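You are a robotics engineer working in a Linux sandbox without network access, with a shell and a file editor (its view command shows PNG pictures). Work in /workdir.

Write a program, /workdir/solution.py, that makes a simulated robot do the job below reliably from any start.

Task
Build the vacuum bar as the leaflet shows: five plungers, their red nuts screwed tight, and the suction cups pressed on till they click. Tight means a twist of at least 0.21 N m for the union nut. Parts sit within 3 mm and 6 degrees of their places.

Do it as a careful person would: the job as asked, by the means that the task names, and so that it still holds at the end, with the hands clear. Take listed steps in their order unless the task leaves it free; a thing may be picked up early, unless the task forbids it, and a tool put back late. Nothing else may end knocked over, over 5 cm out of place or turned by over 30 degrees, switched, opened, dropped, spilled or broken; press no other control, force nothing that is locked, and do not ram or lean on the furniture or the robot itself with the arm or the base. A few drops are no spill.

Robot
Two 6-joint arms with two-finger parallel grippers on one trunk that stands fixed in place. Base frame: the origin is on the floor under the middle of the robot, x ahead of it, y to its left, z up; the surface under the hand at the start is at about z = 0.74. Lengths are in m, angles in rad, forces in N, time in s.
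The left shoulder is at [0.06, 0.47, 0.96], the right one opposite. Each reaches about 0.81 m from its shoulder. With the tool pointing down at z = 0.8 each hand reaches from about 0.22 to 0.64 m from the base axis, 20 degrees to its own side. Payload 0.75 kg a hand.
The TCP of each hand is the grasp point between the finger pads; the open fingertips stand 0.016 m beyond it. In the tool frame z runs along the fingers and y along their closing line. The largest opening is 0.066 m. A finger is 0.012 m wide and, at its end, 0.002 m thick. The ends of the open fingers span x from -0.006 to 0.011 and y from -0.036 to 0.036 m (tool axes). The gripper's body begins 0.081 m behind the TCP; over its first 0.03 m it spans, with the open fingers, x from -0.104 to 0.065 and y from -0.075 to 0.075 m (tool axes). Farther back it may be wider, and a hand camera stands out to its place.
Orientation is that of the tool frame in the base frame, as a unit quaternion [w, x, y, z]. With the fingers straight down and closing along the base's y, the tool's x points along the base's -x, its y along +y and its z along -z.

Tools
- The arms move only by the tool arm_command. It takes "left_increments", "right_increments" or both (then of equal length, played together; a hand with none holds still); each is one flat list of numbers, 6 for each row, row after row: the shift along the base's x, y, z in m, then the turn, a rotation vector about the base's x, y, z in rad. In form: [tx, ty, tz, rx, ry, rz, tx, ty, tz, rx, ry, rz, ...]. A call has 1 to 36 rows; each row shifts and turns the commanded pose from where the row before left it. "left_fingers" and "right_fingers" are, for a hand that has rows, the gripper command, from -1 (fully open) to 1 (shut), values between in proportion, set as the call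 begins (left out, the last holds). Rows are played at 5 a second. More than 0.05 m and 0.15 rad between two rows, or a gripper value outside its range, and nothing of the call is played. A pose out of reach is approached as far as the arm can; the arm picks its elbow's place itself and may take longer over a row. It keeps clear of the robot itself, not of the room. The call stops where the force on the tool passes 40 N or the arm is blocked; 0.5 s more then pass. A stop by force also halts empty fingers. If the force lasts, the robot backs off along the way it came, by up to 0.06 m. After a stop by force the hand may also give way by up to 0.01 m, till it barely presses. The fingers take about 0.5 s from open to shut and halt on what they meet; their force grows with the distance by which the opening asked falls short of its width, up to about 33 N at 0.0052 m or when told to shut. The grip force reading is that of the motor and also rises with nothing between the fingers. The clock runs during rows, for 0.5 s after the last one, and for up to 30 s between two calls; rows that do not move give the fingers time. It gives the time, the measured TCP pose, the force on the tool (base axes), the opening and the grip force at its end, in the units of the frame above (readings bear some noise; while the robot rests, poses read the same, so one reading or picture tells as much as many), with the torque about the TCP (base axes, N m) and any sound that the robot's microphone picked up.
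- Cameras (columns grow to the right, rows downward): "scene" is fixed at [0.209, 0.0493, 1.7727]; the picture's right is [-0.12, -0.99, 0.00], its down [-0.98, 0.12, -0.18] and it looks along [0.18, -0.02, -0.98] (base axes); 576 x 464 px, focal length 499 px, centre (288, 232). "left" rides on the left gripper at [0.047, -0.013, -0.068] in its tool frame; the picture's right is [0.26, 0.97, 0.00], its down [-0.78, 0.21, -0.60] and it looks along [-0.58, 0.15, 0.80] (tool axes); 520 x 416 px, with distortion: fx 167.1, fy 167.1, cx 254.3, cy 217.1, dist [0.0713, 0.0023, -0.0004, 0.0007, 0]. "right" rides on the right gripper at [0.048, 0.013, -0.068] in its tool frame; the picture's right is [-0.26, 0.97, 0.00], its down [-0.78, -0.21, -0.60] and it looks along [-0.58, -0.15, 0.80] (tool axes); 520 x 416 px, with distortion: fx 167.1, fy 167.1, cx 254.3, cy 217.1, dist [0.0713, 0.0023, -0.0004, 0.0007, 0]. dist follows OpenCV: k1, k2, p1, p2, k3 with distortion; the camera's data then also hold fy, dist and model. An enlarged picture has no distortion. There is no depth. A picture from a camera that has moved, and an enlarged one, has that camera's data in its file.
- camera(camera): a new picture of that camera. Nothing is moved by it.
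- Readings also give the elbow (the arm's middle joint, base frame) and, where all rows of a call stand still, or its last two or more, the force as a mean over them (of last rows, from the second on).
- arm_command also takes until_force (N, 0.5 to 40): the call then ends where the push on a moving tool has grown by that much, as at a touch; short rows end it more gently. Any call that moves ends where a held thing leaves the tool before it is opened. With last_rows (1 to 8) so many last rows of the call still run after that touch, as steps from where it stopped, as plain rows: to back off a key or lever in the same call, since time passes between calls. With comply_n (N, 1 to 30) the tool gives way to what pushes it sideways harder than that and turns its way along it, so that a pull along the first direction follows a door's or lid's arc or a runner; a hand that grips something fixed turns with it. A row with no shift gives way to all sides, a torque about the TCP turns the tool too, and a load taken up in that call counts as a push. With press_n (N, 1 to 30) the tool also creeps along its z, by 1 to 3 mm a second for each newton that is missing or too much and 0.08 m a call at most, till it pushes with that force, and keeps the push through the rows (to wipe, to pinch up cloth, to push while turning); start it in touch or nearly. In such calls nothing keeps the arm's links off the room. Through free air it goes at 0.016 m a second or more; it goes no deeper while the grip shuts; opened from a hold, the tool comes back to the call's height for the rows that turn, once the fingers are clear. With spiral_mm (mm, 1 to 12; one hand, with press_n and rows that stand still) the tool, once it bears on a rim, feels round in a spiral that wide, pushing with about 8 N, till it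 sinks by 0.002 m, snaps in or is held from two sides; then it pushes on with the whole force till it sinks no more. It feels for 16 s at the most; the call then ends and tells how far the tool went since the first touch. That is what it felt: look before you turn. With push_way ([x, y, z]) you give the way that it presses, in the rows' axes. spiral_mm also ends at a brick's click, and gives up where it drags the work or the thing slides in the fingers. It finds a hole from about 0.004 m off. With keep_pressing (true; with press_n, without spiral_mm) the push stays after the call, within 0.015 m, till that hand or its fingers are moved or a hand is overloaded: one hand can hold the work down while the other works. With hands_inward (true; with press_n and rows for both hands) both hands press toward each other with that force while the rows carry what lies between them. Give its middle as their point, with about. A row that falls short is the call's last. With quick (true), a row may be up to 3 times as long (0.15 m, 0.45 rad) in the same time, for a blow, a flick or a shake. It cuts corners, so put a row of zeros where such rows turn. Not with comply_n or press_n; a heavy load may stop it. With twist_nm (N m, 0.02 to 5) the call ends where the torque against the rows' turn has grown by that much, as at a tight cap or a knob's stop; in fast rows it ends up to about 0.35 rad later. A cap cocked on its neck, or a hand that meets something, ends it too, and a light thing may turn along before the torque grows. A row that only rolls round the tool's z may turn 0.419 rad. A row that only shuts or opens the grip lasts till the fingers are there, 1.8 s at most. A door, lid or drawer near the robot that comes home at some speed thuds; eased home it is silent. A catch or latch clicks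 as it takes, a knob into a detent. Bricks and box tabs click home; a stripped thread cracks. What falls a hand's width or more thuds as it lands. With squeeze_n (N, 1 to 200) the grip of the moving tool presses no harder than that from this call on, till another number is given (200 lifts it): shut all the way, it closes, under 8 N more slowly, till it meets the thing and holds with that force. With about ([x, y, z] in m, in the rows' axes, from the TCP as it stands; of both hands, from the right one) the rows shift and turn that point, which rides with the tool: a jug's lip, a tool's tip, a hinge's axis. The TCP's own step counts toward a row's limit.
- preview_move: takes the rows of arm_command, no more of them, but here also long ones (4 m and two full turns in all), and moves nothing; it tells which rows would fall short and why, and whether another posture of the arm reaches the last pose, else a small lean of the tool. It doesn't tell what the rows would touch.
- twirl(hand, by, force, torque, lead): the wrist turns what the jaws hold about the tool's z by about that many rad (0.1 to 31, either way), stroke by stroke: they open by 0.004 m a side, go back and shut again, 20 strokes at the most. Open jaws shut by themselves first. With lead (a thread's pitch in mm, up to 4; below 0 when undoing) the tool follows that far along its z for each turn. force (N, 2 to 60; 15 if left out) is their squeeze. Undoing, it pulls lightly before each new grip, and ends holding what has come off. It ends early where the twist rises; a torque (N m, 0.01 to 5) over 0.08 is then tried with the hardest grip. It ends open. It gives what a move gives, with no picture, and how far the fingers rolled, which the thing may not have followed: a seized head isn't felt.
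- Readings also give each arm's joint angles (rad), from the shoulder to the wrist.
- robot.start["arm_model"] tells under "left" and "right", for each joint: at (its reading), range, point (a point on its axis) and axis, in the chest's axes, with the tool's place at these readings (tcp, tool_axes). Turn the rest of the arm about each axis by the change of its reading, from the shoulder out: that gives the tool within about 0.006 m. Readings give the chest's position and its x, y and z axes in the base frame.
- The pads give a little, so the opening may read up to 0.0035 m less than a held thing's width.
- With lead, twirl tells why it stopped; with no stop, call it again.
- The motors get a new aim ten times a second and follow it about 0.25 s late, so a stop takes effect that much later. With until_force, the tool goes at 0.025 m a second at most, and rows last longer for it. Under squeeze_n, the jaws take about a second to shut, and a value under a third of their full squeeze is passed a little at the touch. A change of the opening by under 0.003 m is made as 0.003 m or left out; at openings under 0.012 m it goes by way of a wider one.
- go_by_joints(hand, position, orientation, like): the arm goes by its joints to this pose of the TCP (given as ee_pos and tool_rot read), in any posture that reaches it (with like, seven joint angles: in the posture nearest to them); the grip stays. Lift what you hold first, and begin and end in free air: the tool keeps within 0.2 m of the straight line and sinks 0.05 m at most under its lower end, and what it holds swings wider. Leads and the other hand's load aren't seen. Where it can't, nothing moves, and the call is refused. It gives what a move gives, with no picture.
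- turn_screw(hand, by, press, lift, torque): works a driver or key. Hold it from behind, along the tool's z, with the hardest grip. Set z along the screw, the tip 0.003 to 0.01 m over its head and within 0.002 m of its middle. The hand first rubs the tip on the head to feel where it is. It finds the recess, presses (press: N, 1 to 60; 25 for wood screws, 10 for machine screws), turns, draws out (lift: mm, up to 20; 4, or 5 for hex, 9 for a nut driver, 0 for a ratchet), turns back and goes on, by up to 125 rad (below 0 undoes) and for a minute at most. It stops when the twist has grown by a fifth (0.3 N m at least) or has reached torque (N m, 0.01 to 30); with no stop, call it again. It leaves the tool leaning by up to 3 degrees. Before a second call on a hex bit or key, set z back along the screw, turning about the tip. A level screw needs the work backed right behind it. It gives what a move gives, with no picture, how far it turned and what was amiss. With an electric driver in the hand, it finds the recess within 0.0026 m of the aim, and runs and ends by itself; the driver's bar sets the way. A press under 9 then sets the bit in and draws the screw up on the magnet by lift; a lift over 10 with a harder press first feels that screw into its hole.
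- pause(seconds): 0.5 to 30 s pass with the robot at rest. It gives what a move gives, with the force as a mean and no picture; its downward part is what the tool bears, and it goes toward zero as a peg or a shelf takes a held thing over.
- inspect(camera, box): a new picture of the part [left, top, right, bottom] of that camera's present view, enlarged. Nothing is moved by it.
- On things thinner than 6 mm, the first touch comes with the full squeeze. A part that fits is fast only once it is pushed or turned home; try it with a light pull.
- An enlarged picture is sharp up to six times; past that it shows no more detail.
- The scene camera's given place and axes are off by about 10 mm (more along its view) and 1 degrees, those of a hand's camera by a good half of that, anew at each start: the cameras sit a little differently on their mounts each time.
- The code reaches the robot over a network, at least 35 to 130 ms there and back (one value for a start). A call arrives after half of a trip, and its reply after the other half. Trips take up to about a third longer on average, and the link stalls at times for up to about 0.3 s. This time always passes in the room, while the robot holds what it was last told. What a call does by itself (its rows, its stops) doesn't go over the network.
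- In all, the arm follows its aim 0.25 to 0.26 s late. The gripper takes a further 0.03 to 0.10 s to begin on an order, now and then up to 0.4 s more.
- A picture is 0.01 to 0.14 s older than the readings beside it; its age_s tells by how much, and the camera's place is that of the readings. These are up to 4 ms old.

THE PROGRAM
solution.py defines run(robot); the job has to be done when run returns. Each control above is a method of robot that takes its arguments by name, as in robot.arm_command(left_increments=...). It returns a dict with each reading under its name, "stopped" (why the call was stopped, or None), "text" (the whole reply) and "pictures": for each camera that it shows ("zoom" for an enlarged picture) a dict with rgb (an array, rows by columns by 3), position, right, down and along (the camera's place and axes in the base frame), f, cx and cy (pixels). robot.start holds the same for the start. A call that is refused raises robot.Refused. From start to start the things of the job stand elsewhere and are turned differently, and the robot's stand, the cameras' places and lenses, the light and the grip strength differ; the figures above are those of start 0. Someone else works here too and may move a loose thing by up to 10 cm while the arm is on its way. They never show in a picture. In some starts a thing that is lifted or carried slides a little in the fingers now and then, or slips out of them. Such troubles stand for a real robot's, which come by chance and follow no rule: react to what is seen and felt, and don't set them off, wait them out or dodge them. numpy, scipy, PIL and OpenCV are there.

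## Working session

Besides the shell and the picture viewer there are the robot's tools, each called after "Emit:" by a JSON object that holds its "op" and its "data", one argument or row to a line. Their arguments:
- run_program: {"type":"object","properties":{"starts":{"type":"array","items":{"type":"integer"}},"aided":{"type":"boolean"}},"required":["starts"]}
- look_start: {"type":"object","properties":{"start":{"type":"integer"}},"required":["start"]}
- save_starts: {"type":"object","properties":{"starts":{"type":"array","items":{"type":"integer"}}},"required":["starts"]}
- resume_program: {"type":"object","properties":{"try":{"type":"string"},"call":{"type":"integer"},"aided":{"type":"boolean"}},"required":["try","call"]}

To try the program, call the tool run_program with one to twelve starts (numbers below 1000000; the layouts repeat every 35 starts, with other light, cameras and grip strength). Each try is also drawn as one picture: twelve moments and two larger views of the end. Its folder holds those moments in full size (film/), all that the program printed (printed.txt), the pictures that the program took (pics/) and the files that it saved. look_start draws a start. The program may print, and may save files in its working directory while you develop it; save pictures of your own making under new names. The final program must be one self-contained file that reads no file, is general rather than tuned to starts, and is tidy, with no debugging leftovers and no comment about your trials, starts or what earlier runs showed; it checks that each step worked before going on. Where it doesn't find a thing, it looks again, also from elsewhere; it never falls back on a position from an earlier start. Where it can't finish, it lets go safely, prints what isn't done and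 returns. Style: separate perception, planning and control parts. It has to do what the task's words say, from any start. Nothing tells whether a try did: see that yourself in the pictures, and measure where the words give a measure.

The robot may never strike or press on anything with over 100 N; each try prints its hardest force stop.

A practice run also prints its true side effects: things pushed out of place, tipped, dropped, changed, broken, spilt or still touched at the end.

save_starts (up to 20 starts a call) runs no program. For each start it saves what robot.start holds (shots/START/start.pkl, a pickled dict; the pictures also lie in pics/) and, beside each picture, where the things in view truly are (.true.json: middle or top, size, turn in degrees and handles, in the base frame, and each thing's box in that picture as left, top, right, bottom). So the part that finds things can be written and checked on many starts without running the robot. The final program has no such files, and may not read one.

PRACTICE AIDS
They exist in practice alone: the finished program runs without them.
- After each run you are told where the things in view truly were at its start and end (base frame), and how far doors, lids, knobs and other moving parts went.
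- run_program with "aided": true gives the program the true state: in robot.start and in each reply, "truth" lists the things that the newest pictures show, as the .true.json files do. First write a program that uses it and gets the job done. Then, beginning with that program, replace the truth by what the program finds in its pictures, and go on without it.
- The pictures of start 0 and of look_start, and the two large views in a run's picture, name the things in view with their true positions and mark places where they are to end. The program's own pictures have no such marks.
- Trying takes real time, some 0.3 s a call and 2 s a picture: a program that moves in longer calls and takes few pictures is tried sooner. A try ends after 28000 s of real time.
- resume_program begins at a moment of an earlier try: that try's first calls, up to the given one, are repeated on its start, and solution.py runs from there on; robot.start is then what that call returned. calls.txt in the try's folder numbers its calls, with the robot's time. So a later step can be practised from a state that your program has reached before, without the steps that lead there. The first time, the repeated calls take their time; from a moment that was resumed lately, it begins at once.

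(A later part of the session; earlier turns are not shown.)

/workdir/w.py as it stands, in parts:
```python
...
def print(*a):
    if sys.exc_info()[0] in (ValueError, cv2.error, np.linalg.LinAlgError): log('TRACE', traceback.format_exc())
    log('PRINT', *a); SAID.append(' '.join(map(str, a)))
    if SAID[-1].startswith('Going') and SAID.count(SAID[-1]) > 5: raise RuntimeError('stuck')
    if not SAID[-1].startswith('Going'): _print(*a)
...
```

View /workdir/tmp/m.png

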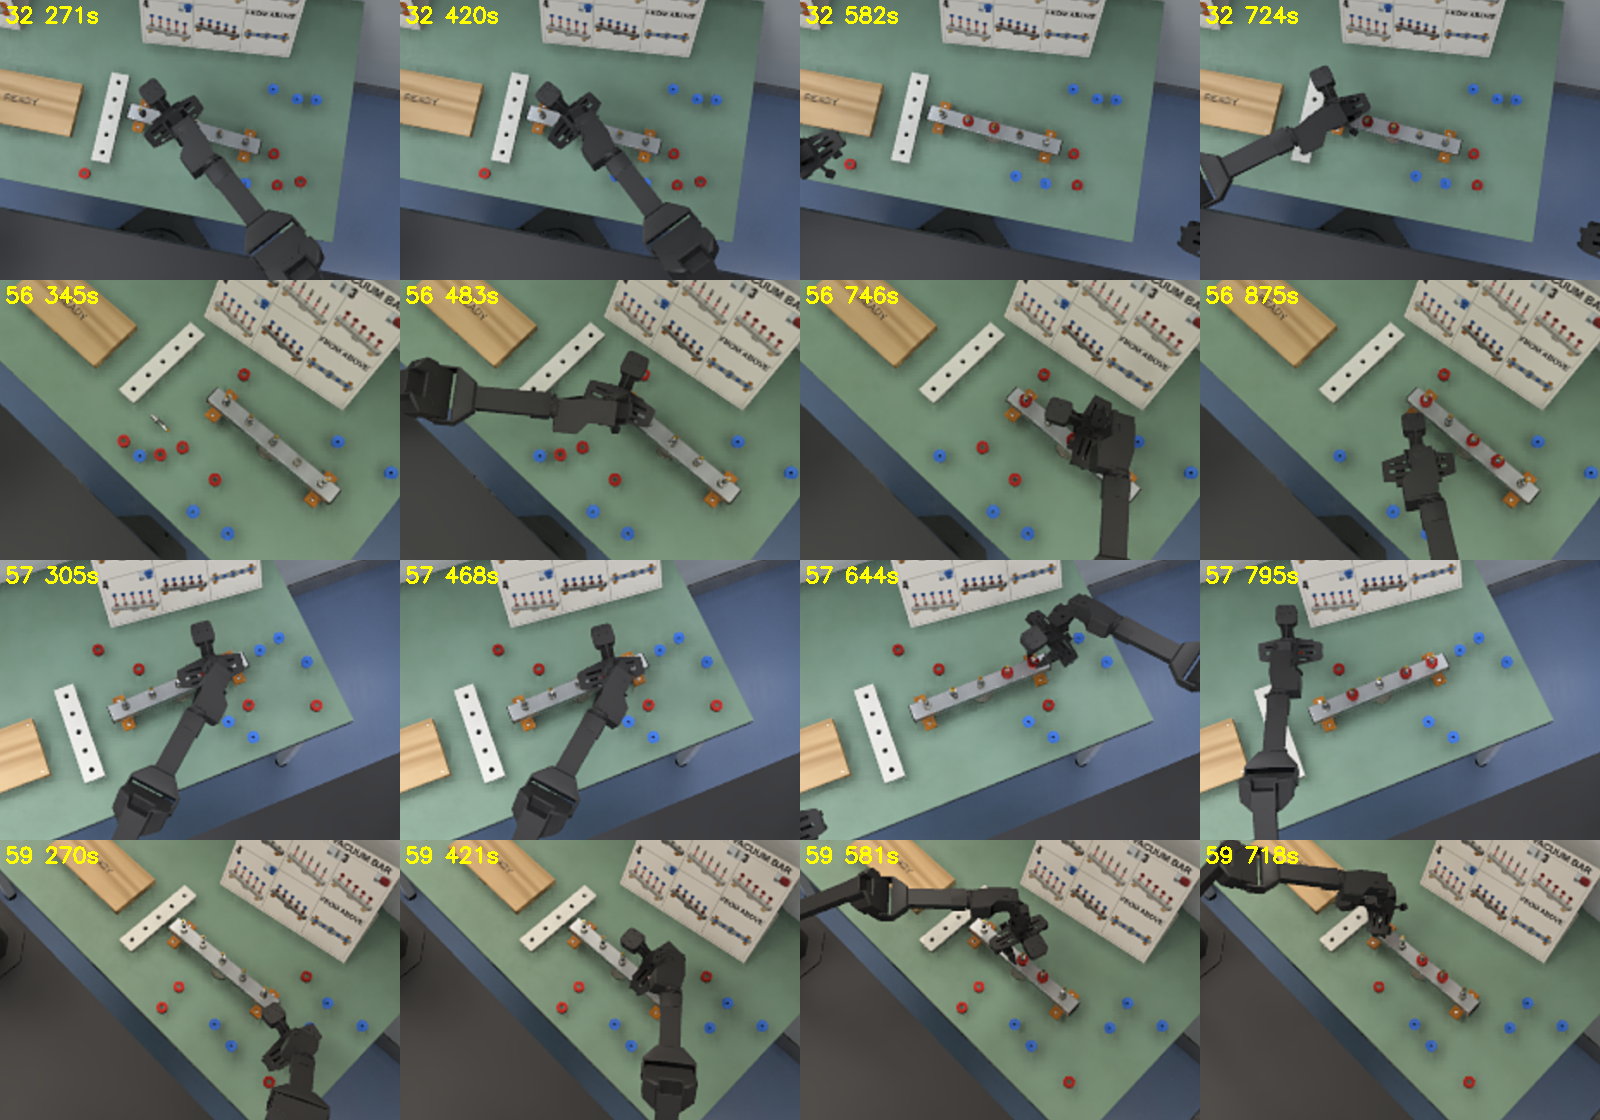

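```bash
cd /workdir; for x in "56 760 880" "57 644 720" "59 540 680"; do set -- $x; echo == $1; ls runs/029_start$1/pics | wc -l; awk -v a=$2 -v b=$3 '$2>=a && $2<=b {printf "%s:%d:%s ", $1,$2,substr($4,1,1)}' runs/029_start$1/calls.txt; echo; done; ls runs/029_start57/pics | sed -n 1,6p
```

```text
== 56
652
491:760:a 492:760:i 493:763:a 494:769:a 495:769:c 496:769:i 497:769:i 498:771:a 499:772:i 500:774:a 501:774:c 502:774:i 503:775:i 504:779:a 505:779:c 506:780:i 507:782:a 508:782:i 509:783:a 510:784:a 511:785:a 512:788:a 513:788:i 514:792:a 515:792:i 516:794:a 517:794:i 518:796:a 519:796:i 520:798:a 521:799:i 522:801:a 523:803:a 524:803:a 525:805:a 526:805:i 527:808:a 528:815:a 529:815:i 530:817:a 531:818:a 532:819:a 533:823:a 534:823:a 535:825:a 536:825:i 537:829:a 538:829:i 539:830:a 540:831:a 541:832:a 542:836:a 543:837:a 544:838:a 545:838:i 546:842:a 547:842:i 548:843:a 549:845:a 550:845:a 551:849:a 552:850:a 553:851:a 554:851:i 555:855:a 556:855:i 557:857:a 558:858:a 559:859:a 560:860:a 561:860:a 562:861:a 563:862:a 564:863:a 565:864:a 566:865:a 567:865:i 568:868:a 569:871:a 570:871:c 571:872:i 572:872:i 573:874:a 574:874:i 575:875:a 576:876:a 577:878:a 
== 57
580
456:644:a 457:646:a 458:647:a 459:648:a 460:649:a 461:650:a 462:651:a 463:652:a 464:653:a 465:654:a 466:655:a 467:656:a 468:657:a 469:657:i 470:658:a 471:662:a 472:662:i 473:664:a 474:665:a 475:666:a 476:666:a 477:668:a 478:668:i 479:671:a 480:678:a 481:684:a 482:684:c 483:684:i 484:685:i 485:687:a 486:687:i 487:690:a 488:690:c 489:691:i 490:691:i 491:696:a 492:697:c 493:697:i 494:699:a 495:699:i 496:700:a 497:701:a 498:702:a 499:703:a 500:706:a 501:706:i 502:710:a 503:710:i 504:712:a 505:712:i 506:713:a 507:713:i 508:716:a 509:716:i 510:718:a 
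== 59
550
369:543:a 370:543:i 371:544:a 372:545:a 373:546:a 374:550:a 375:551:a 376:552:a 377:552:i 378:557:a 379:557:i 380:558:a 381:559:a 382:563:a 383:564:a 384:566:a 385:566:i 386:570:a 387:570:i 388:571:a 389:572:a 390:573:a 391:574:a 392:578:a 393:579:a 394:580:a 395:580:i 396:585:a 397:585:i 398:586:a 399:587:a 400:588:a 401:592:a 402:593:a 403:594:a 404:594:i 405:599:a 406:599:i 407:600:a 408:601:a 409:602:a 410:603:a 411:606:a 412:607:a 413:608:a 414:609:a 415:610:a 416:612:a 417:612:i 418:613:a 419:617:a 420:617:i 421:619:a 422:620:a 423:621:a 424:622:a 425:623:a 426:624:a 427:625:a 428:626:a 429:627:a 430:628:a 431:630:a 432:631:a 433:631:a 434:633:a 435:633:i 436:636:a 437:642:a 438:642:c 439:642:i 440:642:i 441:645:a 442:645:i 443:648:a 444:648:c 445:648:i 446:648:i 447:656:a 448:657:c 449:657:i 450:657:i 451:660:a 452:660:i 453:661:a 454:662:a 455:663:a 456:666:a 457:666:i 458:669:a 459:669:i 460:671:a 461:671:i 462:673:a 463:673:i 464:676:a 465:676:i 466:678:a 
000_left.json
000_left.png
000_right.json
000_right.png
000_scene.json
000_scene.png
```

```bash
cd /workdir; ls runs/029_start57/pics | tail -8; python3 - <<'E'
import glob,json
for s,calls in ((56,(495,501)),(57,(482,488)),(59,(438,444))):
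    fs=sorted(glob.glob(f'runs/029_start{s}/pics/*.png'))
    print(s,len(fs),[f.split('/')[-1] for f in fs[150:156]])
E
cat runs/029_start57/pics/$(ls runs/029_start57/pics | grep json | sed -n 200p) | head -c 600
```

```text
951_zoom.json
951_zoom.png
954_zoom.json
954_zoom.png
957_zoom.json
957_zoom.png
960_zoom.json
960_zoom.png
56 326 ['308_zoom.png', '311_zoom.png', '319_zoom.png', '321_zoom.png', '328_zoom.png', '330_zoom.png']
57 290 ['472_zoom.png', '474_zoom.png', '481_zoom.png', '485_zoom.png', '491_zoom.png', '493_zoom.png']
59 275 ['430_zoom.png', '432_zoom.png', '441_zoom.png', '443_zoom.png', '450_zoom.png', '452_zoom.png']
{"position": [0.4701, 0.0293, 0.8698], "right": [-0.657, 0.7477, -0.0963], "down": [0.3315, 0.4013, 0.8539], "along": [0.677, 0.5291, -0.5116], "f": 399.6, "cx": 279.6, "cy": 183.7, "age_s": 0.121}
```

```bash
cd /workdir; for s in 56 57 59; do echo $s; ls runs/029_start$s/pics | grep -E "(left|right).png" | tr '\n' ' '; echo; grep -n " camera" runs/029_start$s/calls.txt | awk '{printf "%s ", $1}' | sed 's/[0-9]*://g'; echo; done
```

```text
56
000_left.png 000_right.png 005_left.png 008_left.png 010_left.png 027_left.png 037_left.png 042_left.png 045_left.png 050_right.png 053_right.png 055_right.png 063_right.png 067_right.png 071_right.png 074_right.png 078_right.png 1023_right.png 105_left.png 133_left.png 159_right.png 185_left.png 206_right.png 231_left.png 254_right.png 285_left.png 431_right.png 543_right.png 549_right.png 553_right.png 620_right.png 691_left.png 893_right.png 932_left.png 965_right.png 994_right.png 
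4 7 9 22 31 35 37 41 44 46 52 56 59 61 64 86 110 133 157 176 199 220 249 387 495 501 505 570 638 836 874 906 935 963 
57
000_left.png 000_right.png 005_left.png 008_left.png 010_left.png 028_left.png 034_left.png 040_left.png 043_left.png 049_right.png 052_right.png 054_right.png 059_right.png 062_right.png 067_right.png 070_right.png 073_right.png 103_left.png 131_left.png 158_left.png 187_left.png 213_right.png 402_right.png 531_left.png 537_left.png 541_left.png 609_left.png 724_left.png 796_right.png 825_right.png 855_left.png 884_left.png 916_right.png 935_left.png 
4 7 9 24 29 34 36 41 44 46 50 53 57 59 61 86 110 133 160 183 360 482 488 492 558 669 739 767 796 825 856 875 
59
000_left.png 000_right.png 005_left.png 008_left.png 010_left.png 021_left.png 032_left.png 043_left.png 048_left.png 058_right.png 061_right.png 063_right.png 070_right.png 073_right.png 077_right.png 080_right.png 084_left.png 112_left.png 141_left.png 167_left.png 196_right.png 223_right.png 349_right.png 485_left.png 492_left.png 496_left.png 564_right.png 633_left.png 707_right.png 738_right.png 767_left.png 797_right.png 828_left.png 
4 7 9 18 27 36 40 48 51 53 59 62 65 67 70 93 118 141 167 192 308 438 444 448 514 580 652 682 710 740 770 
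```

```bash
cd /workdir; P=runs/029_start; ls ${P}56/pics | grep png | awk -F_ '$1>=543 && $1<=554' | tr '\n' ' '; echo; ls ${P}57/pics | grep png | awk -F_ '$1>=531 && $1<=542' | tr '\n' ' '; echo; ls ${P}59/pics | grep png | awk -F_ '$1>=485 && $1<=497' | tr '\n' ' '; python3 - <<'E'
import glob,cv2,numpy as np
rows=[]
for s,a,b in ((56,543,549),(57,531,537),(59,485,492)):
    fs=[f for f in sorted(glob.glob(f'runs/029_start{s}/pics/*.png')) if a<=int(f.split('/')[-1].split('_')[0])<=b]
    t=[]
    for f in [fs[0],fs[-3],fs[-2],fs[-1]]:
        im=cv2.resize(cv2.imread(f),(400,320)); cv2.putText(im,f'{s} {f.split("/")[-1][:-4]}',(5,22),0,0.7,(0,255,255),2); t.append(im)
    rows.append(np.hstack(t))
cv2.imwrite('tmp/m.png',np.vstack(rows))
E
```

```text
543_right.png 544_zoom.png 545_zoom.png 547_zoom.png 549_right.png 550_zoom.png 551_zoom.png 553_right.png 554_zoom.png 
531_left.png 532_zoom.png 533_zoom.png 535_zoom.png 537_left.png 538_zoom.png 539_zoom.png 541_left.png 542_zoom.png 
485_left.png 486_zoom.png 487_zoom.png 490_zoom.png 492_left.png 493_zoom.png 494_zoom.png 496_left.png 497_zoom.png 
```

View /workdir/tmp/m.png

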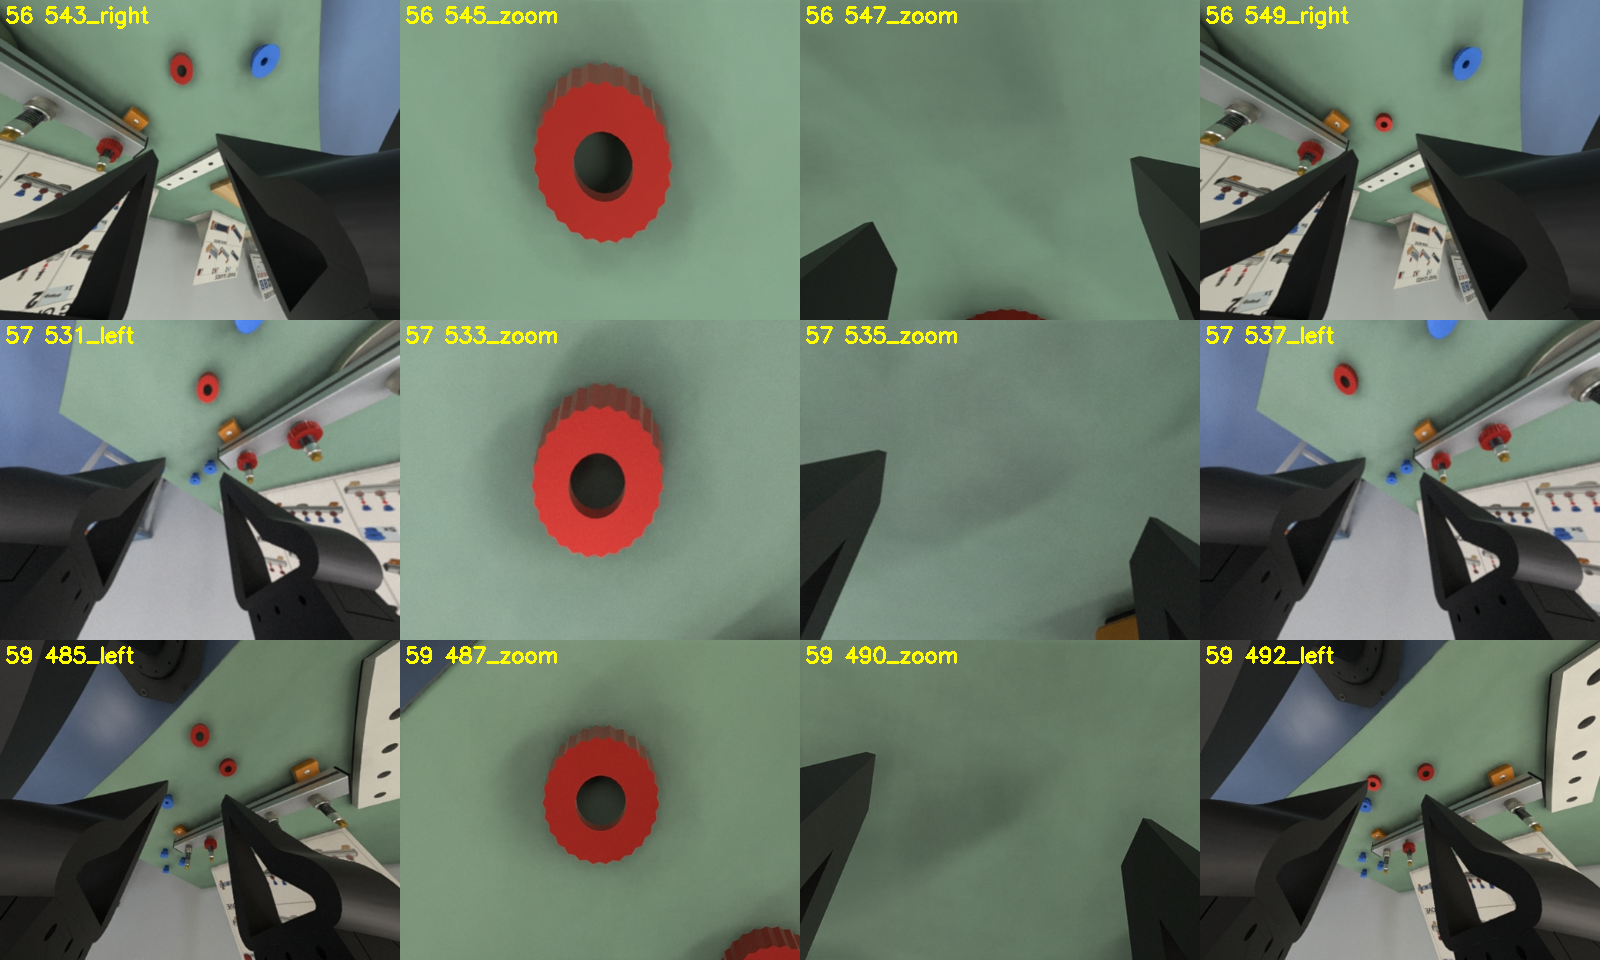

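```bash
cd /workdir; grep -n -i -E "trial|earlier run|start [0-9]|run [0-9]|debug|TODO|experiment|practice" solution.py; sed -n 1,16p solution.py; grep -n "^# [A-Z]" solution.py; cmp solution.py tmp/solution_v10.py && echo same
```

```text
"""Builds the vacuum bar: five plungers, five union nuts, five suction cups.

Parts of this file: geometry, perception, estimation, planning, control, job.
Lengths are in metres and angles in radians unless a name says otherwise.
"""
import contextlib
import copy
import functools
import itertools

import cv2
import numpy as np
from scipy.optimize import linear_sum_assignment
from scipy.spatial.transform import Rotation

MM = 0.001
33:# Geometry
155:# Perception: pictures and edges
225:# Perception: the round parts and their outlines
620:# Perception: finding things by their colours
743:# Estimation: the arms and the world
1075:# Perception: looking through a hand's camera
1361:# Planning: grasps and obstacles
1510:# Planning: which hand takes which part where
1761:# Control: one arm
1959:# Control: the skills of one hand
2383:# The job
same
```

Emit:
{"op": "run_program", "data": {
  "starts": [64,65,66,140,141,142,143,144,145,146,147,148]
}}

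```text
start 64: the program ran to its end; ended at 1015 s after 728 calls; force stops 0; side effects: none; picture: runs/030_start64/film.png
truly, at the start (base frame, m): vacuum bar middle [0.472, 0.078, 0.773], turned -91.0 degrees; spring plunger middle [0.395, 0.041, 0.769], turned -111.0 degrees; spring plunger middle [0.302, 0.324, 0.769], turned 101.0 degrees; spring plunger middle [0.408, 0.299, 0.769], turned 157.0 degrees; spring plunger middle [0.627, 0.048, 0.769], turned 37.0 degrees; spring plunger middle [0.619, 0.294, 0.769], turned 55.0 degrees; union nut middle [0.338, 0.035, 0.747], turned 29.0 degrees; suction cup middle [0.34, -0.099, 0.752], turned -41.0 degrees; union nut middle [0.631, 0.237, 0.747], turned -149.0 degrees; suction cup middle [0.402, -0.158, 0.752], turned 71.0 degrees; union nut middle [0.582, 0.183, 0.747], turned 2.0 degrees; suction cup middle [0.574, -0.086, 0.752], turned 151.0 degrees; union nut middle [0.328, -0.172, 0.747], turned -102.0 degrees; suction cup middle [0.321, -0.034, 0.752], turned -34.0 degrees; union nut middle [0.333, 0.163, 0.747], turned -62.0 degrees; suction cup middle [0.46, -0.189, 0.752], turned -42.0 degrees
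truly, at the end (base frame, m): vacuum bar middle [0.469, 0.078, 0.773], turned -92.0 degrees; spring plunger middle [0.473, 0.148, 0.819], turned 85.0 degrees; spring plunger middle [0.47, 0.078, 0.819], turned 125.0 degrees; spring plunger middle [0.464, -0.061, 0.819], turned 36.0 degrees; spring plunger middle [0.467, 0.008, 0.819], turned 15.0 degrees; union nut middle [0.475, 0.218, 0.807], turned 39.0 degrees; suction cup middle [0.473, 0.148, 0.853], turned -6.0 degrees; union nut middle [0.466, 0.008, 0.807], turned 157.0 degrees; suction cup middle [0.464, -0.061, 0.853], turned 66.0 degrees; union nut middle [0.469, 0.078, 0.807], turned -35.0 degrees; suction cup middle [0.47, 0.078, 0.853], turned 135.0 degrees; union nut middle [0.463, -0.062, 0.807], turned -159.0 degrees; suction cup middle [0.476, 0.218, 0.853], turned 42.0 degrees; union nut middle [0.472, 0.148, 0.807], turned -63.0 degrees; suction cup middle [0.467, 0.009, 0.853], turned -72.0 degrees; plunger holder middle [0.468, 0.353, 0.748], turned -90.0 degrees
The nut on socket 2 is tight; the twist read up to 0.35 N m.
The nut on socket 1 is tight; the twist read up to 0.45 N m.
The nut on socket 3 is tight; the twist read up to 0.44 N m.
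The nut on socket 4 is tight; the twist read up to 0.43 N m.
The nut on socket 5 is tight; the twist read up to 0.56 N m.
Done: all plungers are in, their nuts tight and their cups on.

start 65: the program ran to its end; ended at 1318 s after 916 calls; force stops 0; side effects: none; picture: runs/030_start65/film.png
truly, at the start (base frame, m): vacuum bar middle [0.488, 0.078, 0.773], turned -90.0 degrees; spring plunger middle [0.577, 0.281, 0.769], turned 32.0 degrees; spring plunger middle [0.387, -0.006, 0.769], turned -177.0 degrees; spring plunger middle [0.627, 0.205, 0.769], turned 21.0 degrees; spring plunger middle [0.574, 0.148, 0.769], turned -126.0 degrees; spring plunger middle [0.609, -0.003, 0.769], turned 100.0 degrees; union nut middle [0.364, 0.064, 0.747], turned -70.0 degrees; suction cup middle [0.308, -0.14, 0.752], turned -79.0 degrees; union nut middle [0.381, -0.057, 0.747], turned -81.0 degrees; suction cup middle [0.549, -0.153, 0.752], turned 176.0 degrees; union nut middle [0.411, 0.153, 0.747], turned -94.0 degrees; suction cup middle [0.424, -0.17, 0.752], turned 128.0 degrees; union nut middle [0.579, 0.079, 0.747], turned 64.0 degrees; suction cup middle [0.44, -0.249, 0.752], turned 147.0 degrees; union nut middle [0.309, 0.102, 0.747], turned 153.0 degrees; suction cup middle [0.594, -0.066, 0.752], turned 59.0 degrees
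truly, at the end (base frame, m): vacuum bar middle [0.485, 0.082, 0.773], turned -91.0 degrees; spring plunger middle [0.484, 0.012, 0.819], turned 0.0 degrees; spring plunger middle [0.485, 0.082, 0.819], turned -138.0 degrees; spring plunger middle [0.482, -0.058, 0.819], turned 56.0 degrees; union nut middle [0.487, 0.222, 0.807], turned -47.0 degrees; suction cup middle [0.486, 0.152, 0.852], turned -44.0 degrees; union nut middle [0.482, -0.058, 0.807], turned -117.0 degrees; suction cup middle [0.484, 0.012, 0.853], turned -159.0 degrees; union nut middle [0.485, 0.082, 0.807], turned -149.0 degrees; suction cup middle [0.482, -0.058, 0.853], turned 163.0 degrees; union nut middle [0.483, 0.012, 0.807], turned 41.0 degrees; suction cup middle [0.487, 0.222, 0.852], turned -148.0 degrees; union nut middle [0.486, 0.152, 0.807], turned 139.0 degrees; suction cup middle [0.485, 0.082, 0.853], turned 68.0 degrees; plunger holder middle [0.468, 0.353, 0.748], turned -90.0 degrees
Going on after: a plunger isn't seen on its socket
The nut on socket 2 is tight; the twist read up to 0.30 N m.
The nut on socket 1 is tight; the twist read up to 0.47 N m.
The nut on socket 3 is tight; the twist read up to 0.50 N m.
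The nut on socket 4 is tight; the twist read up to 0.46 N m.
The nut on socket 5 is tight; the twist read up to 0.45 N m.
Going on after: a cup isn't where it was
Done: all plungers are in, their nuts tight and their cups on.

start 66: the program ran to its end; ended at 1108 s after 739 calls; force stops 0; side effects: none; picture: runs/030_start66/film.png
truly, at the start (base frame, m): vacuum bar middle [0.462, 0.015, 0.773], turned -89.0 degrees; spring plunger middle [0.383, 0.308, 0.769], turned -174.0 degrees; spring plunger middle [0.696, 0.248, 0.769], turned -40.0 degrees; spring plunger middle [0.544, 0.082, 0.769], turned 45.0 degrees; spring plunger middle [0.575, 0.343, 0.769], turned 108.0 degrees; spring plunger middle [0.541, 0.157, 0.769], turned 86.0 degrees; union nut middle [0.292, 0.043, 0.747], turned 98.0 degrees; suction cup middle [0.457, -0.36, 0.752], turned -57.0 degrees; union nut middle [0.624, 0.028, 0.747], turned -174.0 degrees; suction cup middle [0.485, -0.3, 0.752], turned -121.0 degrees; union nut middle [0.309, 0.127, 0.747], turned -27.0 degrees; suction cup middle [0.335, -0.16, 0.752], turned -150.0 degrees; union nut middle [0.381, 0.076, 0.747], turned -3.0 degrees; suction cup middle [0.62, -0.271, 0.752], turned 66.0 degrees; union nut middle [0.34, 0.011, 0.747], turned 89.0 degrees; suction cup middle [0.485, -0.206, 0.752], turned -90.0 degrees
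truly, at the end (base frame, m): vacuum bar middle [0.459, 0.015, 0.773], turned -90.0 degrees; spring plunger middle [0.46, 0.085, 0.819], turned 169.0 degrees; spring plunger middle [0.46, -0.125, 0.819], turned -111.0 degrees; spring plunger middle [0.46, -0.055, 0.819], turned 15.0 degrees; spring plunger middle [0.459, 0.155, 0.819], turned 82.0 degrees; spring plunger middle [0.459, 0.016, 0.819], turned 61.0 degrees; union nut middle [0.46, -0.125, 0.807], turned 63.0 degrees; suction cup middle [0.46, -0.125, 0.852], turned -22.0 degrees; union nut middle [0.459, 0.015, 0.807], turned -156.0 degrees; suction cup middle [0.46, -0.055, 0.853], turned -91.0 degrees; union nut middle [0.459, 0.085, 0.807], turned -57.0 degrees; suction cup middle [0.459, 0.155, 0.853], turned 31.0 degrees; union nut middle [0.459, 0.155, 0.807], turned 70.0 degrees; suction cup middle [0.46, 0.085, 0.852], turned 146.0 degrees; union nut middle [0.46, -0.055, 0.807], turned 96.0 degrees; suction cup middle [0.459, 0.016, 0.853], turned -110.0 degrees
The nut on socket 2 is tight; the twist read up to 0.47 N m.
The nut on socket 1 is tight; the twist read up to 0.50 N m.
The nut on socket 4 is tight; the twist read up to 0.57 N m.
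The nut on socket 5 is tight; the twist read up to 0.46 N m.
The nut on socket 3 is tight; the twist read up to 0.53 N m.
Going on after: a cup isn't where it was
Done: all plungers are in, their nuts tight and their cups on.

start 140: the program ran to its end; ended at 1065 s after 716 calls; force stops 0; side effects: none; picture: runs/030_start140/film.png
truly, at the start (base frame, m): vacuum bar middle [0.444, 0.015, 0.773], turned -87.0 degrees; spring plunger middle [0.3, 0.062, 0.769], turned -174.0 degrees; spring plunger middle [0.621, 0.224, 0.769], turned -70.0 degrees; spring plunger middle [0.38, 0.322, 0.769], turned 131.0 degrees; spring plunger middle [0.669, 0.233, 0.769], turned 10.0 degrees; spring plunger middle [0.349, 0.18, 0.769], turned 105.0 degrees; union nut middle [0.28, 0.189, 0.747], turned 119.0 degrees; suction cup middle [0.535, -0.317, 0.752], turned 138.0 degrees; union nut middle [0.371, -0.33, 0.747], turned 79.0 degrees; suction cup middle [0.289, -0.184, 0.752], turned -104.0 degrees; union nut middle [0.34, -0.065, 0.747], turned 23.0 degrees; suction cup middle [0.574, -0.185, 0.752], turned 173.0 degrees; union nut middle [0.313, -0.236, 0.747], turned 9.0 degrees; suction cup middle [0.571, 0.03, 0.752], turned -174.0 degrees; union nut middle [0.276, -0.333, 0.747], turned -157.0 degrees; suction cup middle [0.551, -0.102, 0.752], turned 20.0 degrees
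truly, at the end (base frame, m): vacuum bar middle [0.441, 0.015, 0.773], turned -87.0 degrees; spring plunger middle [0.449, -0.125, 0.819], turned 172.0 degrees; spring plunger middle [0.434, 0.155, 0.819], turned 117.0 degrees; spring plunger middle [0.437, 0.085, 0.819], turned 95.0 degrees; union nut middle [0.437, 0.085, 0.807], turned 113.0 degrees; suction cup middle [0.445, -0.054, 0.853], turned 162.0 degrees; union nut middle [0.445, -0.055, 0.807], turned 36.0 degrees; suction cup middle [0.449, -0.125, 0.852], turned -119.0 degrees; union nut middle [0.433, 0.155, 0.807], turned 30.0 degrees; suction cup middle [0.441, 0.015, 0.853], turned -167.0 degrees; union nut middle [0.441, 0.015, 0.807], turned -81.0 degrees; suction cup middle [0.434, 0.155, 0.853], turned -163.0 degrees; union nut middle [0.449, -0.125, 0.807], turned -174.0 degrees; suction cup middle [0.437, 0.085, 0.853], turned -20.0 degrees; plunger holder middle [0.418, 0.253, 0.748], turned -90.0 degrees
The nut on socket 3 is tight; the twist read up to 0.43 N m.
The nut on socket 2 is tight; the twist read up to 0.46 N m.
The nut on socket 5 is tight; the twist read up to 0.42 N m.
The nut on socket 4 is tight; the twist read up to 0.48 N m.
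The nut on socket 1 is tight; the twist read up to 0.52 N m.
Done: all plungers are in, their nuts tight and their cups on.

start 141: the program ran to its end; ended at 1078 s after 714 calls; force stops 0; side effects: none; picture: runs/030_start141/film.png
truly, at the start (base frame, m): vacuum bar middle [0.438, -0.072, 0.773], turned -90.0 degrees; spring plunger middle [0.362, 0.074, 0.769], turned 17.0 degrees; spring plunger middle [0.496, 0.149, 0.769], turned -79.0 degrees; spring plunger middle [0.358, 0.267, 0.769], turned -77.0 degrees; spring plunger middle [0.435, 0.144, 0.769], turned -29.0 degrees; spring plunger middle [0.263, 0.126, 0.769], turned -37.0 degrees; union nut middle [0.525, 0.081, 0.747], turned -108.0 degrees; suction cup middle [0.562, -0.093, 0.752], turned 68.0 degrees; union nut middle [0.331, -0.063, 0.747], turned -70.0 degrees; suction cup middle [0.344, -0.346, 0.752], turned -139.0 degrees; union nut middle [0.474, -0.365, 0.747], turned -95.0 degrees; suction cup middle [0.338, -0.132, 0.752], turned -128.0 degrees; union nut middle [0.546, -0.18, 0.747], turned -156.0 degrees; suction cup middle [0.271, -0.218, 0.752], turned 64.0 degrees; union nut middle [0.414, -0.338, 0.747], turned 103.0 degrees; suction cup middle [0.539, 0.002, 0.752], turned -91.0 degrees
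truly, at the end (base frame, m): vacuum bar middle [0.437, -0.071, 0.773], turned -90.0 degrees; spring plunger middle [0.437, -0.21, 0.819], turned -7.0 degrees; spring plunger middle [0.438, -0.071, 0.819], turned -68.0 degrees; spring plunger middle [0.438, 0.069, 0.819], turned -91.0 degrees; spring plunger middle [0.438, -0.001, 0.819], turned -11.0 degrees; spring plunger middle [0.437, -0.141, 0.819], turned -72.0 degrees; union nut middle [0.438, 0.069, 0.807], turned -133.0 degrees; suction cup middle [0.438, -0.001, 0.853], turned 83.0 degrees; union nut middle [0.437, -0.071, 0.807], turned -90.0 degrees; suction cup middle [0.438, -0.071, 0.852], turned -61.0 degrees; union nut middle [0.437, -0.141, 0.807], turned -78.0 degrees; suction cup middle [0.437, -0.141, 0.853], turned -149.0 degrees; union nut middle [0.438, -0.001, 0.807], turned -155.0 degrees; suction cup middle [0.438, -0.21, 0.853], turned 43.0 degrees; union nut middle [0.437, -0.211, 0.807], turned 101.0 degrees; suction cup middle [0.438, 0.069, 0.852], turned -111.0 degrees
The nut on socket 4 is tight; the twist read up to 0.45 N m.
The nut on socket 3 is tight; the twist read up to 0.42 N m.
The nut on socket 2 is tight; the twist read up to 0.42 N m.
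The nut on socket 1 is tight; the twist read up to 0.48 N m.
The nut on socket 5 is tight; the twist read up to 0.44 N m.
Done: all plungers are in, their nuts tight and their cups on.

start 142: the program ran to its end; ended at 1320 s after 913 calls; force stops 0; side effects: none; picture: runs/030_start142/film.png
truly, at the start (base frame, m): vacuum bar middle [0.515, -0.079, 0.773], turned -84.0 degrees; spring plunger middle [0.419, 0.011, 0.769], turned 26.0 degrees; spring plunger middle [0.424, -0.028, 0.769], turned -96.0 degrees; spring plunger middle [0.327, 0.128, 0.769], turned 114.0 degrees; spring plunger middle [0.602, 0.208, 0.769], turned 23.0 degrees; spring plunger middle [0.473, 0.265, 0.769], turned 65.0 degrees; union nut middle [0.416, 0.276, 0.747], turned -153.0 degrees; suction cup middle [0.366, -0.344, 0.752], turned 137.0 degrees; union nut middle [0.332, -0.25, 0.747], turned 54.0 degrees; suction cup middle [0.507, -0.401, 0.752], turned 141.0 degrees; union nut middle [0.27, -0.138, 0.747], turned 60.0 degrees; suction cup middle [0.271, -0.331, 0.752], turned 8.0 degrees; union nut middle [0.277, 0.032, 0.747], turned -25.0 degrees; suction cup middle [0.353, -0.115, 0.752], turned 30.0 degrees; union nut middle [0.653, -0.327, 0.747], turned -103.0 degrees; suction cup middle [0.303, -0.413, 0.752], turned -82.0 degrees
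truly, at the end (base frame, m): vacuum bar middle [0.512, -0.081, 0.773], turned -85.0 degrees; spring plunger middle [0.525, -0.22, 0.819], turned -3.0 degrees; spring plunger middle [0.518, -0.15, 0.819], turned -113.0 degrees; spring plunger middle [0.512, -0.081, 0.819], turned 89.0 degrees; spring plunger middle [0.505, -0.011, 0.819], turned -7.0 degrees; union nut middle [0.499, 0.059, 0.807], turned -55.0 degrees; suction cup middle [0.512, -0.081, 0.853], turned -133.0 degrees; union nut middle [0.525, -0.22, 0.807], turned 23.0 degrees; suction cup middle [0.505, -0.011, 0.853], turned -128.0 degrees; union nut middle [0.519, -0.15, 0.807], turned 71.0 degrees; suction cup middle [0.518, -0.15, 0.853], turned -43.0 degrees; union nut middle [0.512, -0.081, 0.807], turned -81.0 degrees; suction cup middle [0.499, 0.058, 0.853], turned 66.0 degrees; union nut middle [0.506, -0.011, 0.807], turned -79.0 degrees; suction cup middle [0.525, -0.22, 0.853], turned -82.0 degrees
The nut on socket 4 is tight; the twist read up to 0.45 N m.
The nut on socket 3 is tight; the twist read up to 0.40 N m.
The nut on socket 5 is tight; the twist read up to 0.44 N m.
The nut on socket 2 is tight; the twist read up to 0.45 N m.
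The nut on socket 1 is tight; the twist read up to 0.54 N m.
Done: all plungers are in, their nuts tight and their cups on.

start 143: the program ran to its end; ended at 1317 s after 990 calls; force stops 0; side effects: none; picture: runs/030_start143/film.png
truly, at the start (base frame, m): vacuum bar middle [0.548, 0.151, 0.773], turned 104.0 degrees; spring plunger middle [0.413, 0.305, 0.748], turned -13.0 degrees; spring plunger middle [0.451, 0.532, 0.769], turned 134.0 degrees; spring plunger middle [0.358, 0.225, 0.769], turned -55.0 degrees; spring plunger middle [0.62, 0.492, 0.769], turned -95.0 degrees; spring plunger middle [0.413, 0.368, 0.748], turned -146.0 degrees; union nut middle [0.407, 0.178, 0.747], turned -78.0 degrees; suction cup middle [0.537, -0.145, 0.752], turned -143.0 degrees; union nut middle [0.415, 0.112, 0.747], turned 58.0 degrees; suction cup middle [0.465, -0.124, 0.752], turned -109.0 degrees; union nut middle [0.307, -0.051, 0.747], turned -7.0 degrees; suction cup middle [0.393, -0.129, 0.752], turned -9.0 degrees; union nut middle [0.303, 0.084, 0.747], turned -134.0 degrees; suction cup middle [0.41, -0.03, 0.752], turned -171.0 degrees; union nut middle [0.306, 0.16, 0.747], turned 79.0 degrees; suction cup middle [0.31, -0.127, 0.752], turned 0.0 degrees
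truly, at the end (base frame, m): vacuum bar middle [0.546, 0.152, 0.773], turned 103.0 degrees; spring plunger middle [0.531, 0.221, 0.819], turned 97.0 degrees; spring plunger middle [0.546, 0.152, 0.819], turned -131.0 degrees; spring plunger middle [0.577, 0.016, 0.819], turned -180.0 degrees; union nut middle [0.515, 0.289, 0.807], turned -113.0 degrees; suction cup middle [0.577, 0.016, 0.853], turned -61.0 degrees; union nut middle [0.546, 0.152, 0.807], turned 53.0 degrees; suction cup middle [0.515, 0.289, 0.852], turned -49.0 degrees; union nut middle [0.561, 0.084, 0.807], turned -17.0 degrees; suction cup middle [0.561, 0.084, 0.852], turned 11.0 degrees; union nut middle [0.53, 0.221, 0.807], turned -122.0 degrees; suction cup middle [0.546, 0.152, 0.853], turned -152.0 degrees; union nut middle [0.577, 0.016, 0.807], turned -4.0 degrees; suction cup middle [0.531, 0.221, 0.852], turned 41.0 degrees; plunger holder middle [0.4, 0.427, 0.748], turned -82.0 degrees
The nut on socket 1 is tight; the twist read up to 0.27 N m.
The nut on socket 2 is tight; the twist read up to 0.47 N m.
The nut on socket 3 is tight; the twist read up to 0.48 N m.
The nut on socket 4 is tight; the twist read up to 0.51 N m.
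Going on after: a nut isn't where it was
The nut on socket 5 is tight; the twist read up to 0.49 N m.
Done: all plungers are in, their nuts tight and their cups on.

start 144: the program ran to its end; ended at 1157 s after 797 calls; force stops 0; side effects: none; picture: runs/030_start144/film.png
truly, at the start (base frame, m): vacuum bar middle [0.488, -0.022, 0.773], turned -90.0 degrees; spring plunger middle [0.406, -0.003, 0.769], turned 136.0 degrees; spring plunger middle [0.304, 0.105, 0.769], turned 0.0 degrees; spring plunger middle [0.318, 0.033, 0.769], turned -178.0 degrees; spring plunger middle [0.351, -0.075, 0.769], turned 41.0 degrees; spring plunger middle [0.608, 0.107, 0.769], turned 75.0 degrees; union nut middle [0.329, 0.328, 0.747], turned 59.0 degrees; suction cup middle [0.601, -0.16, 0.752], turned 6.0 degrees; union nut middle [0.618, 0.028, 0.747], turned 32.0 degrees; suction cup middle [0.309, -0.255, 0.752], turned 72.0 degrees; union nut middle [0.595, -0.108, 0.747], turned -80.0 degrees; suction cup middle [0.551, -0.244, 0.752], turned -144.0 degrees; union nut middle [0.386, 0.123, 0.747], turned -48.0 degrees; suction cup middle [0.305, -0.193, 0.752], turned -157.0 degrees; union nut middle [0.37, -0.129, 0.747], turned -101.0 degrees; suction cup middle [0.465, -0.321, 0.752], turned 169.0 degrees
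truly, at the end (base frame, m): vacuum bar middle [0.485, -0.025, 0.773], turned -90.0 degrees; spring plunger middle [0.485, -0.095, 0.819], turned 157.0 degrees; spring plunger middle [0.484, -0.165, 0.819], turned 16.0 degrees; suction cup middle [0.485, 0.045, 0.853], turned 18.0 degrees; suction cup middle [0.484, -0.164, 0.852], turned 62.0 degrees; union nut middle [0.485, -0.095, 0.807], turned -122.0 degrees; suction cup middle [0.486, 0.115, 0.853], turned -161.0 degrees; union nut middle [0.484, -0.165, 0.807], turned -131.0 degrees; suction cup middle [0.485, -0.095, 0.852], turned 170.0 degrees; plunger holder middle [0.468, 0.253, 0.748], turned -90.0 degrees
Going on after: a nut isn't where it was
The nut on socket 4 is tight; the twist read up to 0.52 N m.
The nut on socket 5 is tight; the twist read up to 0.57 N m.
The nut on socket 1 is tight; the twist read up to 0.48 N m.
The nut on socket 2 is tight; the twist read up to 0.41 N m.
The nut on socket 3 is tight; the twist read up to 0.33 N m.
Done: all plungers are in, their nuts tight and their cups on.

start 145: the program ran to its end; ended at 1171 s after 817 calls; force stops 0; side effects: none; picture: runs/030_start145/film.png
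truly, at the start (base frame, m): vacuum bar middle [0.499, 0.082, 0.773], turned -91.0 degrees; spring plunger middle [0.324, 0.203, 0.769], turned 14.0 degrees; spring plunger middle [0.644, 0.182, 0.769], turned 132.0 degrees; spring plunger middle [0.54, 0.401, 0.769], turned -173.0 degrees; spring plunger middle [0.675, 0.247, 0.769], turned -128.0 degrees; spring plunger middle [0.581, -0.03, 0.769], turned -58.0 degrees; union nut middle [0.637, 0.122, 0.747], turned -172.0 degrees; suction cup middle [0.313, 0.031, 0.752], turned 6.0 degrees; union nut middle [0.412, 0.097, 0.747], turned -85.0 degrees; suction cup middle [0.564, -0.172, 0.752], turned -104.0 degrees; union nut middle [0.433, -0.161, 0.747], turned -64.0 degrees; suction cup middle [0.628, -0.141, 0.752], turned -10.0 degrees; union nut middle [0.404, 0.219, 0.747], turned -146.0 degrees; suction cup middle [0.545, -0.243, 0.752], turned -27.0 degrees; union nut middle [0.638, -0.071, 0.747], turned -73.0 degrees; suction cup middle [0.599, -0.232, 0.752], turned -12.0 degrees
truly, at the end (base frame, m): vacuum bar middle [0.497, 0.085, 0.773], turned -91.0 degrees; spring plunger middle [0.499, 0.225, 0.819], turned 29.0 degrees; spring plunger middle [0.497, 0.085, 0.819], turned 116.0 degrees; union nut middle [0.497, 0.085, 0.807], turned 134.0 degrees; suction cup middle [0.498, 0.156, 0.852], turned 27.0 degrees; union nut middle [0.499, 0.225, 0.807], turned -88.0 degrees; suction cup middle [0.499, 0.225, 0.853], turned -29.0 degrees; union nut middle [0.495, -0.055, 0.807], turned -106.0 degrees; suction cup middle [0.496, 0.016, 0.852], turned 10.0 degrees; union nut middle [0.498, 0.155, 0.807], turned 121.0 degrees; suction cup middle [0.497, 0.085, 0.852], turned 22.0 degrees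; union nut middle [0.496, 0.015, 0.807], turned -103.0 degrees; suction cup middle [0.495, -0.055, 0.853], turned 5.0 degrees; plunger holder middle [0.468, 0.353, 0.748], turned -90.0 degrees
The nut on socket 1 is tight; the twist read up to 0.43 N m.
The nut on socket 5 is tight; the twist read up to 0.44 N m.
The nut on socket 4 is tight; the twist read up to 0.44 N m.
The nut on socket 3 is tight; the twist read up to 0.47 N m.
The nut on socket 2 is tight; the twist read up to 0.36 N m.
Done: all plungers are in, their nuts tight and their cups on.

start 146: the program ran to its end; ended at 1136 s after 785 calls; force stops 0; side effects: none; picture: runs/030_start146/film.png
truly, at the start (base frame, m): vacuum bar middle [0.428, 0.081, 0.773], turned 92.0 degrees; spring plunger middle [0.681, 0.303, 0.769], turned -103.0 degrees; spring plunger middle [0.629, 0.356, 0.769], turned -163.0 degrees; spring plunger middle [0.572, 0.08, 0.769], turned 120.0 degrees; spring plunger middle [0.261, 0.288, 0.769], turned -105.0 degrees; union nut middle [0.246, 0.34, 0.747], turned -87.0 degrees; suction cup middle [0.373, -0.218, 0.752], turned -110.0 degrees; union nut middle [0.555, 0.18, 0.747], turned 34.0 degrees; suction cup middle [0.324, -0.276, 0.752], turned -31.0 degrees; union nut middle [0.519, -0.081, 0.747], turned 171.0 degrees; suction cup middle [0.535, -0.193, 0.752], turned 114.0 degrees; union nut middle [0.303, -0.02, 0.747], turned 10.0 degrees; suction cup middle [0.435, -0.193, 0.752], turned 79.0 degrees; union nut middle [0.322, 0.149, 0.747], turned -178.0 degrees; suction cup middle [0.5, -0.256, 0.752], turned -61.0 degrees; plunger holder middle [0.418, 0.353, 0.748], turned -90.0 degrees
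truly, at the end (base frame, m): vacuum bar middle [0.427, 0.084, 0.773], turned 91.0 degrees; spring plunger middle [0.428, 0.014, 0.819], turned -125.0 degrees; spring plunger middle [0.427, 0.083, 0.819], turned -28.0 degrees; spring plunger middle [0.426, 0.153, 0.819], turned -96.0 degrees; union nut middle [0.424, 0.224, 0.807], turned -95.0 degrees; suction cup middle [0.426, 0.153, 0.852], turned -41.0 degrees; union nut middle [0.428, 0.014, 0.807], turned -3.0 degrees; suction cup middle [0.429, -0.056, 0.852], turned 29.0 degrees; union nut middle [0.43, -0.056, 0.807], turned 166.0 degrees; suction cup middle [0.427, 0.083, 0.853], turned 179.0 degrees; union nut middle [0.425, 0.154, 0.807], turned -61.0 degrees; suction cup middle [0.424, 0.223, 0.853], turned 149.0 degrees; union nut middle [0.427, 0.084, 0.807], turned -170.0 degrees; suction cup middle [0.428, 0.014, 0.852], turned -2.0 degrees; plunger holder middle [0.418, 0.353, 0.748], turned -90.0 degrees
The nut on socket 2 is tight; the twist read up to 0.59 N m.
Going on after: a nut isn't where it was
The nut on socket 1 is tight; the twist read up to 0.42 N m.
The nut on socket 3 is tight; the twist read up to 0.41 N m.
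The nut on socket 5 is tight; the twist read up to 0.52 N m.
The nut on socket 4 is tight; the twist read up to 0.52 N m.
Done: all plungers are in, their nuts tight and their cups on.

start 147: the program ran to its end; ended at 996 s after 698 calls; force stops 0; side effects: none; picture: runs/030_start147/film.png
truly, at the start (base frame, m): vacuum bar middle [0.418, 0.117, 0.773], turned -85.0 degrees; spring plunger middle [0.306, 0.049, 0.769], turned -127.0 degrees; spring plunger middle [0.585, 0.241, 0.769], turned -102.0 degrees; spring plunger middle [0.546, 0.206, 0.769], turned -176.0 degrees; spring plunger middle [0.571, 0.118, 0.769], turned 96.0 degrees; spring plunger middle [0.565, 0.43, 0.769], turned -26.0 degrees; union nut middle [0.253, 0.202, 0.747], turned 108.0 degrees; suction cup middle [0.339, -0.203, 0.752], turned -131.0 degrees; union nut middle [0.279, 0.132, 0.747], turned 7.0 degrees; suction cup middle [0.437, -0.175, 0.752], turned -58.0 degrees; union nut middle [0.275, -0.009, 0.747], turned 22.0 degrees; suction cup middle [0.534, 0.046, 0.752], turned -58.0 degrees; union nut middle [0.521, 0.139, 0.747], turned 154.0 degrees; suction cup middle [0.495, -0.144, 0.752], turned -40.0 degrees; union nut middle [0.257, -0.217, 0.747], turned -120.0 degrees; suction cup middle [0.614, -0.223, 0.752], turned 133.0 degrees
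truly, at the end (base frame, m): vacuum bar middle [0.415, 0.12, 0.773], turned -86.0 degrees; spring plunger middle [0.425, -0.02, 0.819], turned -136.0 degrees; spring plunger middle [0.41, 0.189, 0.819], turned -129.0 degrees; spring plunger middle [0.405, 0.259, 0.819], turned -171.0 degrees; spring plunger middle [0.42, 0.049, 0.819], turned 77.0 degrees; spring plunger middle [0.415, 0.12, 0.819], turned -69.0 degrees; union nut middle [0.405, 0.259, 0.807], turned 110.0 degrees; suction cup middle [0.405, 0.259, 0.853], turned -59.0 degrees; union nut middle [0.41, 0.189, 0.807], turned -10.0 degrees; suction cup middle [0.425, -0.02, 0.853], turned -37.0 degrees; union nut middle [0.415, 0.12, 0.807], turned 40.0 degrees; suction cup middle [0.41, 0.189, 0.853], turned -69.0 degrees; union nut middle [0.42, 0.05, 0.807], turned 122.0 degrees; suction cup middle [0.42, 0.049, 0.852], turned 5.0 degrees; union nut middle [0.425, -0.02, 0.807], turned 160.0 degrees; suction cup middle [0.415, 0.12, 0.853], turned -152.0 degrees
The nut on socket 1 is tight; the twist read up to 0.43 N m.
The nut on socket 2 is tight; the twist read up to 0.49 N m.
The nut on socket 3 is tight; the twist read up to 0.42 N m.
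The nut on socket 4 is tight; the twist read up to 0.48 N m.
The nut on socket 5 is tight; the twist read up to 0.49 N m.
Done: all plungers are in, their nuts tight and their cups on.

start 148: the program ran to its end; ended at 1194 s after 761 calls; force stops 0; side effects: none; picture: runs/030_start148/film.png
truly, at the start (base frame, m): vacuum bar middle [0.484, 0.019, 0.773], turned -89.0 degrees; spring plunger middle [0.282, 0.315, 0.769], turned 49.0 degrees; spring plunger middle [0.62, 0.37, 0.769], turned -98.0 degrees; spring plunger middle [0.54, 0.364, 0.769], turned 102.0 degrees; spring plunger middle [0.585, 0.217, 0.769], turned 155.0 degrees; spring plunger middle [0.325, 0.086, 0.769], turned -128.0 degrees; union nut middle [0.339, 0.017, 0.747], turned -3.0 degrees; suction cup middle [0.445, -0.252, 0.752], turned -90.0 degrees; union nut middle [0.366, -0.13, 0.747], turned 173.0 degrees; suction cup middle [0.599, -0.05, 0.752], turned 108.0 degrees; union nut middle [0.435, -0.202, 0.747], turned 110.0 degrees; suction cup middle [0.601, -0.152, 0.752], turned 67.0 degrees; union nut middle [0.362, -0.196, 0.747], turned 64.0 degrees; suction cup middle [0.387, -0.024, 0.752], turned 90.0 degrees; union nut middle [0.398, 0.055, 0.747], turned -96.0 degrees; suction cup middle [0.576, 0.08, 0.752], turned 54.0 degrees
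truly, at the end (base frame, m): vacuum bar middle [0.482, 0.02, 0.773], turned -89.0 degrees; spring plunger middle [0.479, 0.16, 0.819], turned 53.0 degrees; spring plunger middle [0.48, 0.09, 0.819], turned 71.0 degrees; spring plunger middle [0.484, -0.05, 0.819], turned 164.0 degrees; spring plunger middle [0.485, -0.12, 0.819], turned -153.0 degrees; union nut middle [0.478, 0.16, 0.807], turned -11.0 degrees; suction cup middle [0.485, -0.12, 0.852], turned -121.0 degrees; union nut middle [0.483, -0.05, 0.807], turned 105.0 degrees; suction cup middle [0.482, 0.02, 0.853], turned 98.0 degrees; union nut middle [0.482, 0.02, 0.807], turned 30.0 degrees; suction cup middle [0.484, -0.05, 0.852], turned 87.0 degrees; union nut middle [0.485, -0.12, 0.807], turned 38.0 degrees; suction cup middle [0.48, 0.09, 0.852], turned 90.0 degrees; union nut middle [0.48, 0.09, 0.807], turned -117.0 degrees; suction cup middle [0.479, 0.16, 0.853], turned 49.0 degrees; plunger holder middle [0.468, 0.303, 0.748], turned -90.0 degrees
The nut on socket 3 is tight; the twist read up to 0.42 N m.
The nut on socket 2 is tight; the twist read up to 0.45 N m.
The nut on socket 1 is tight; the twist read up to 0.46 N m.
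The nut on socket 5 is tight; the twist read up to 0.46 N m.
The nut on socket 4 is tight; the twist read up to 0.44 N m.
Done: all plungers are in, their nuts tight and their cups on.
```

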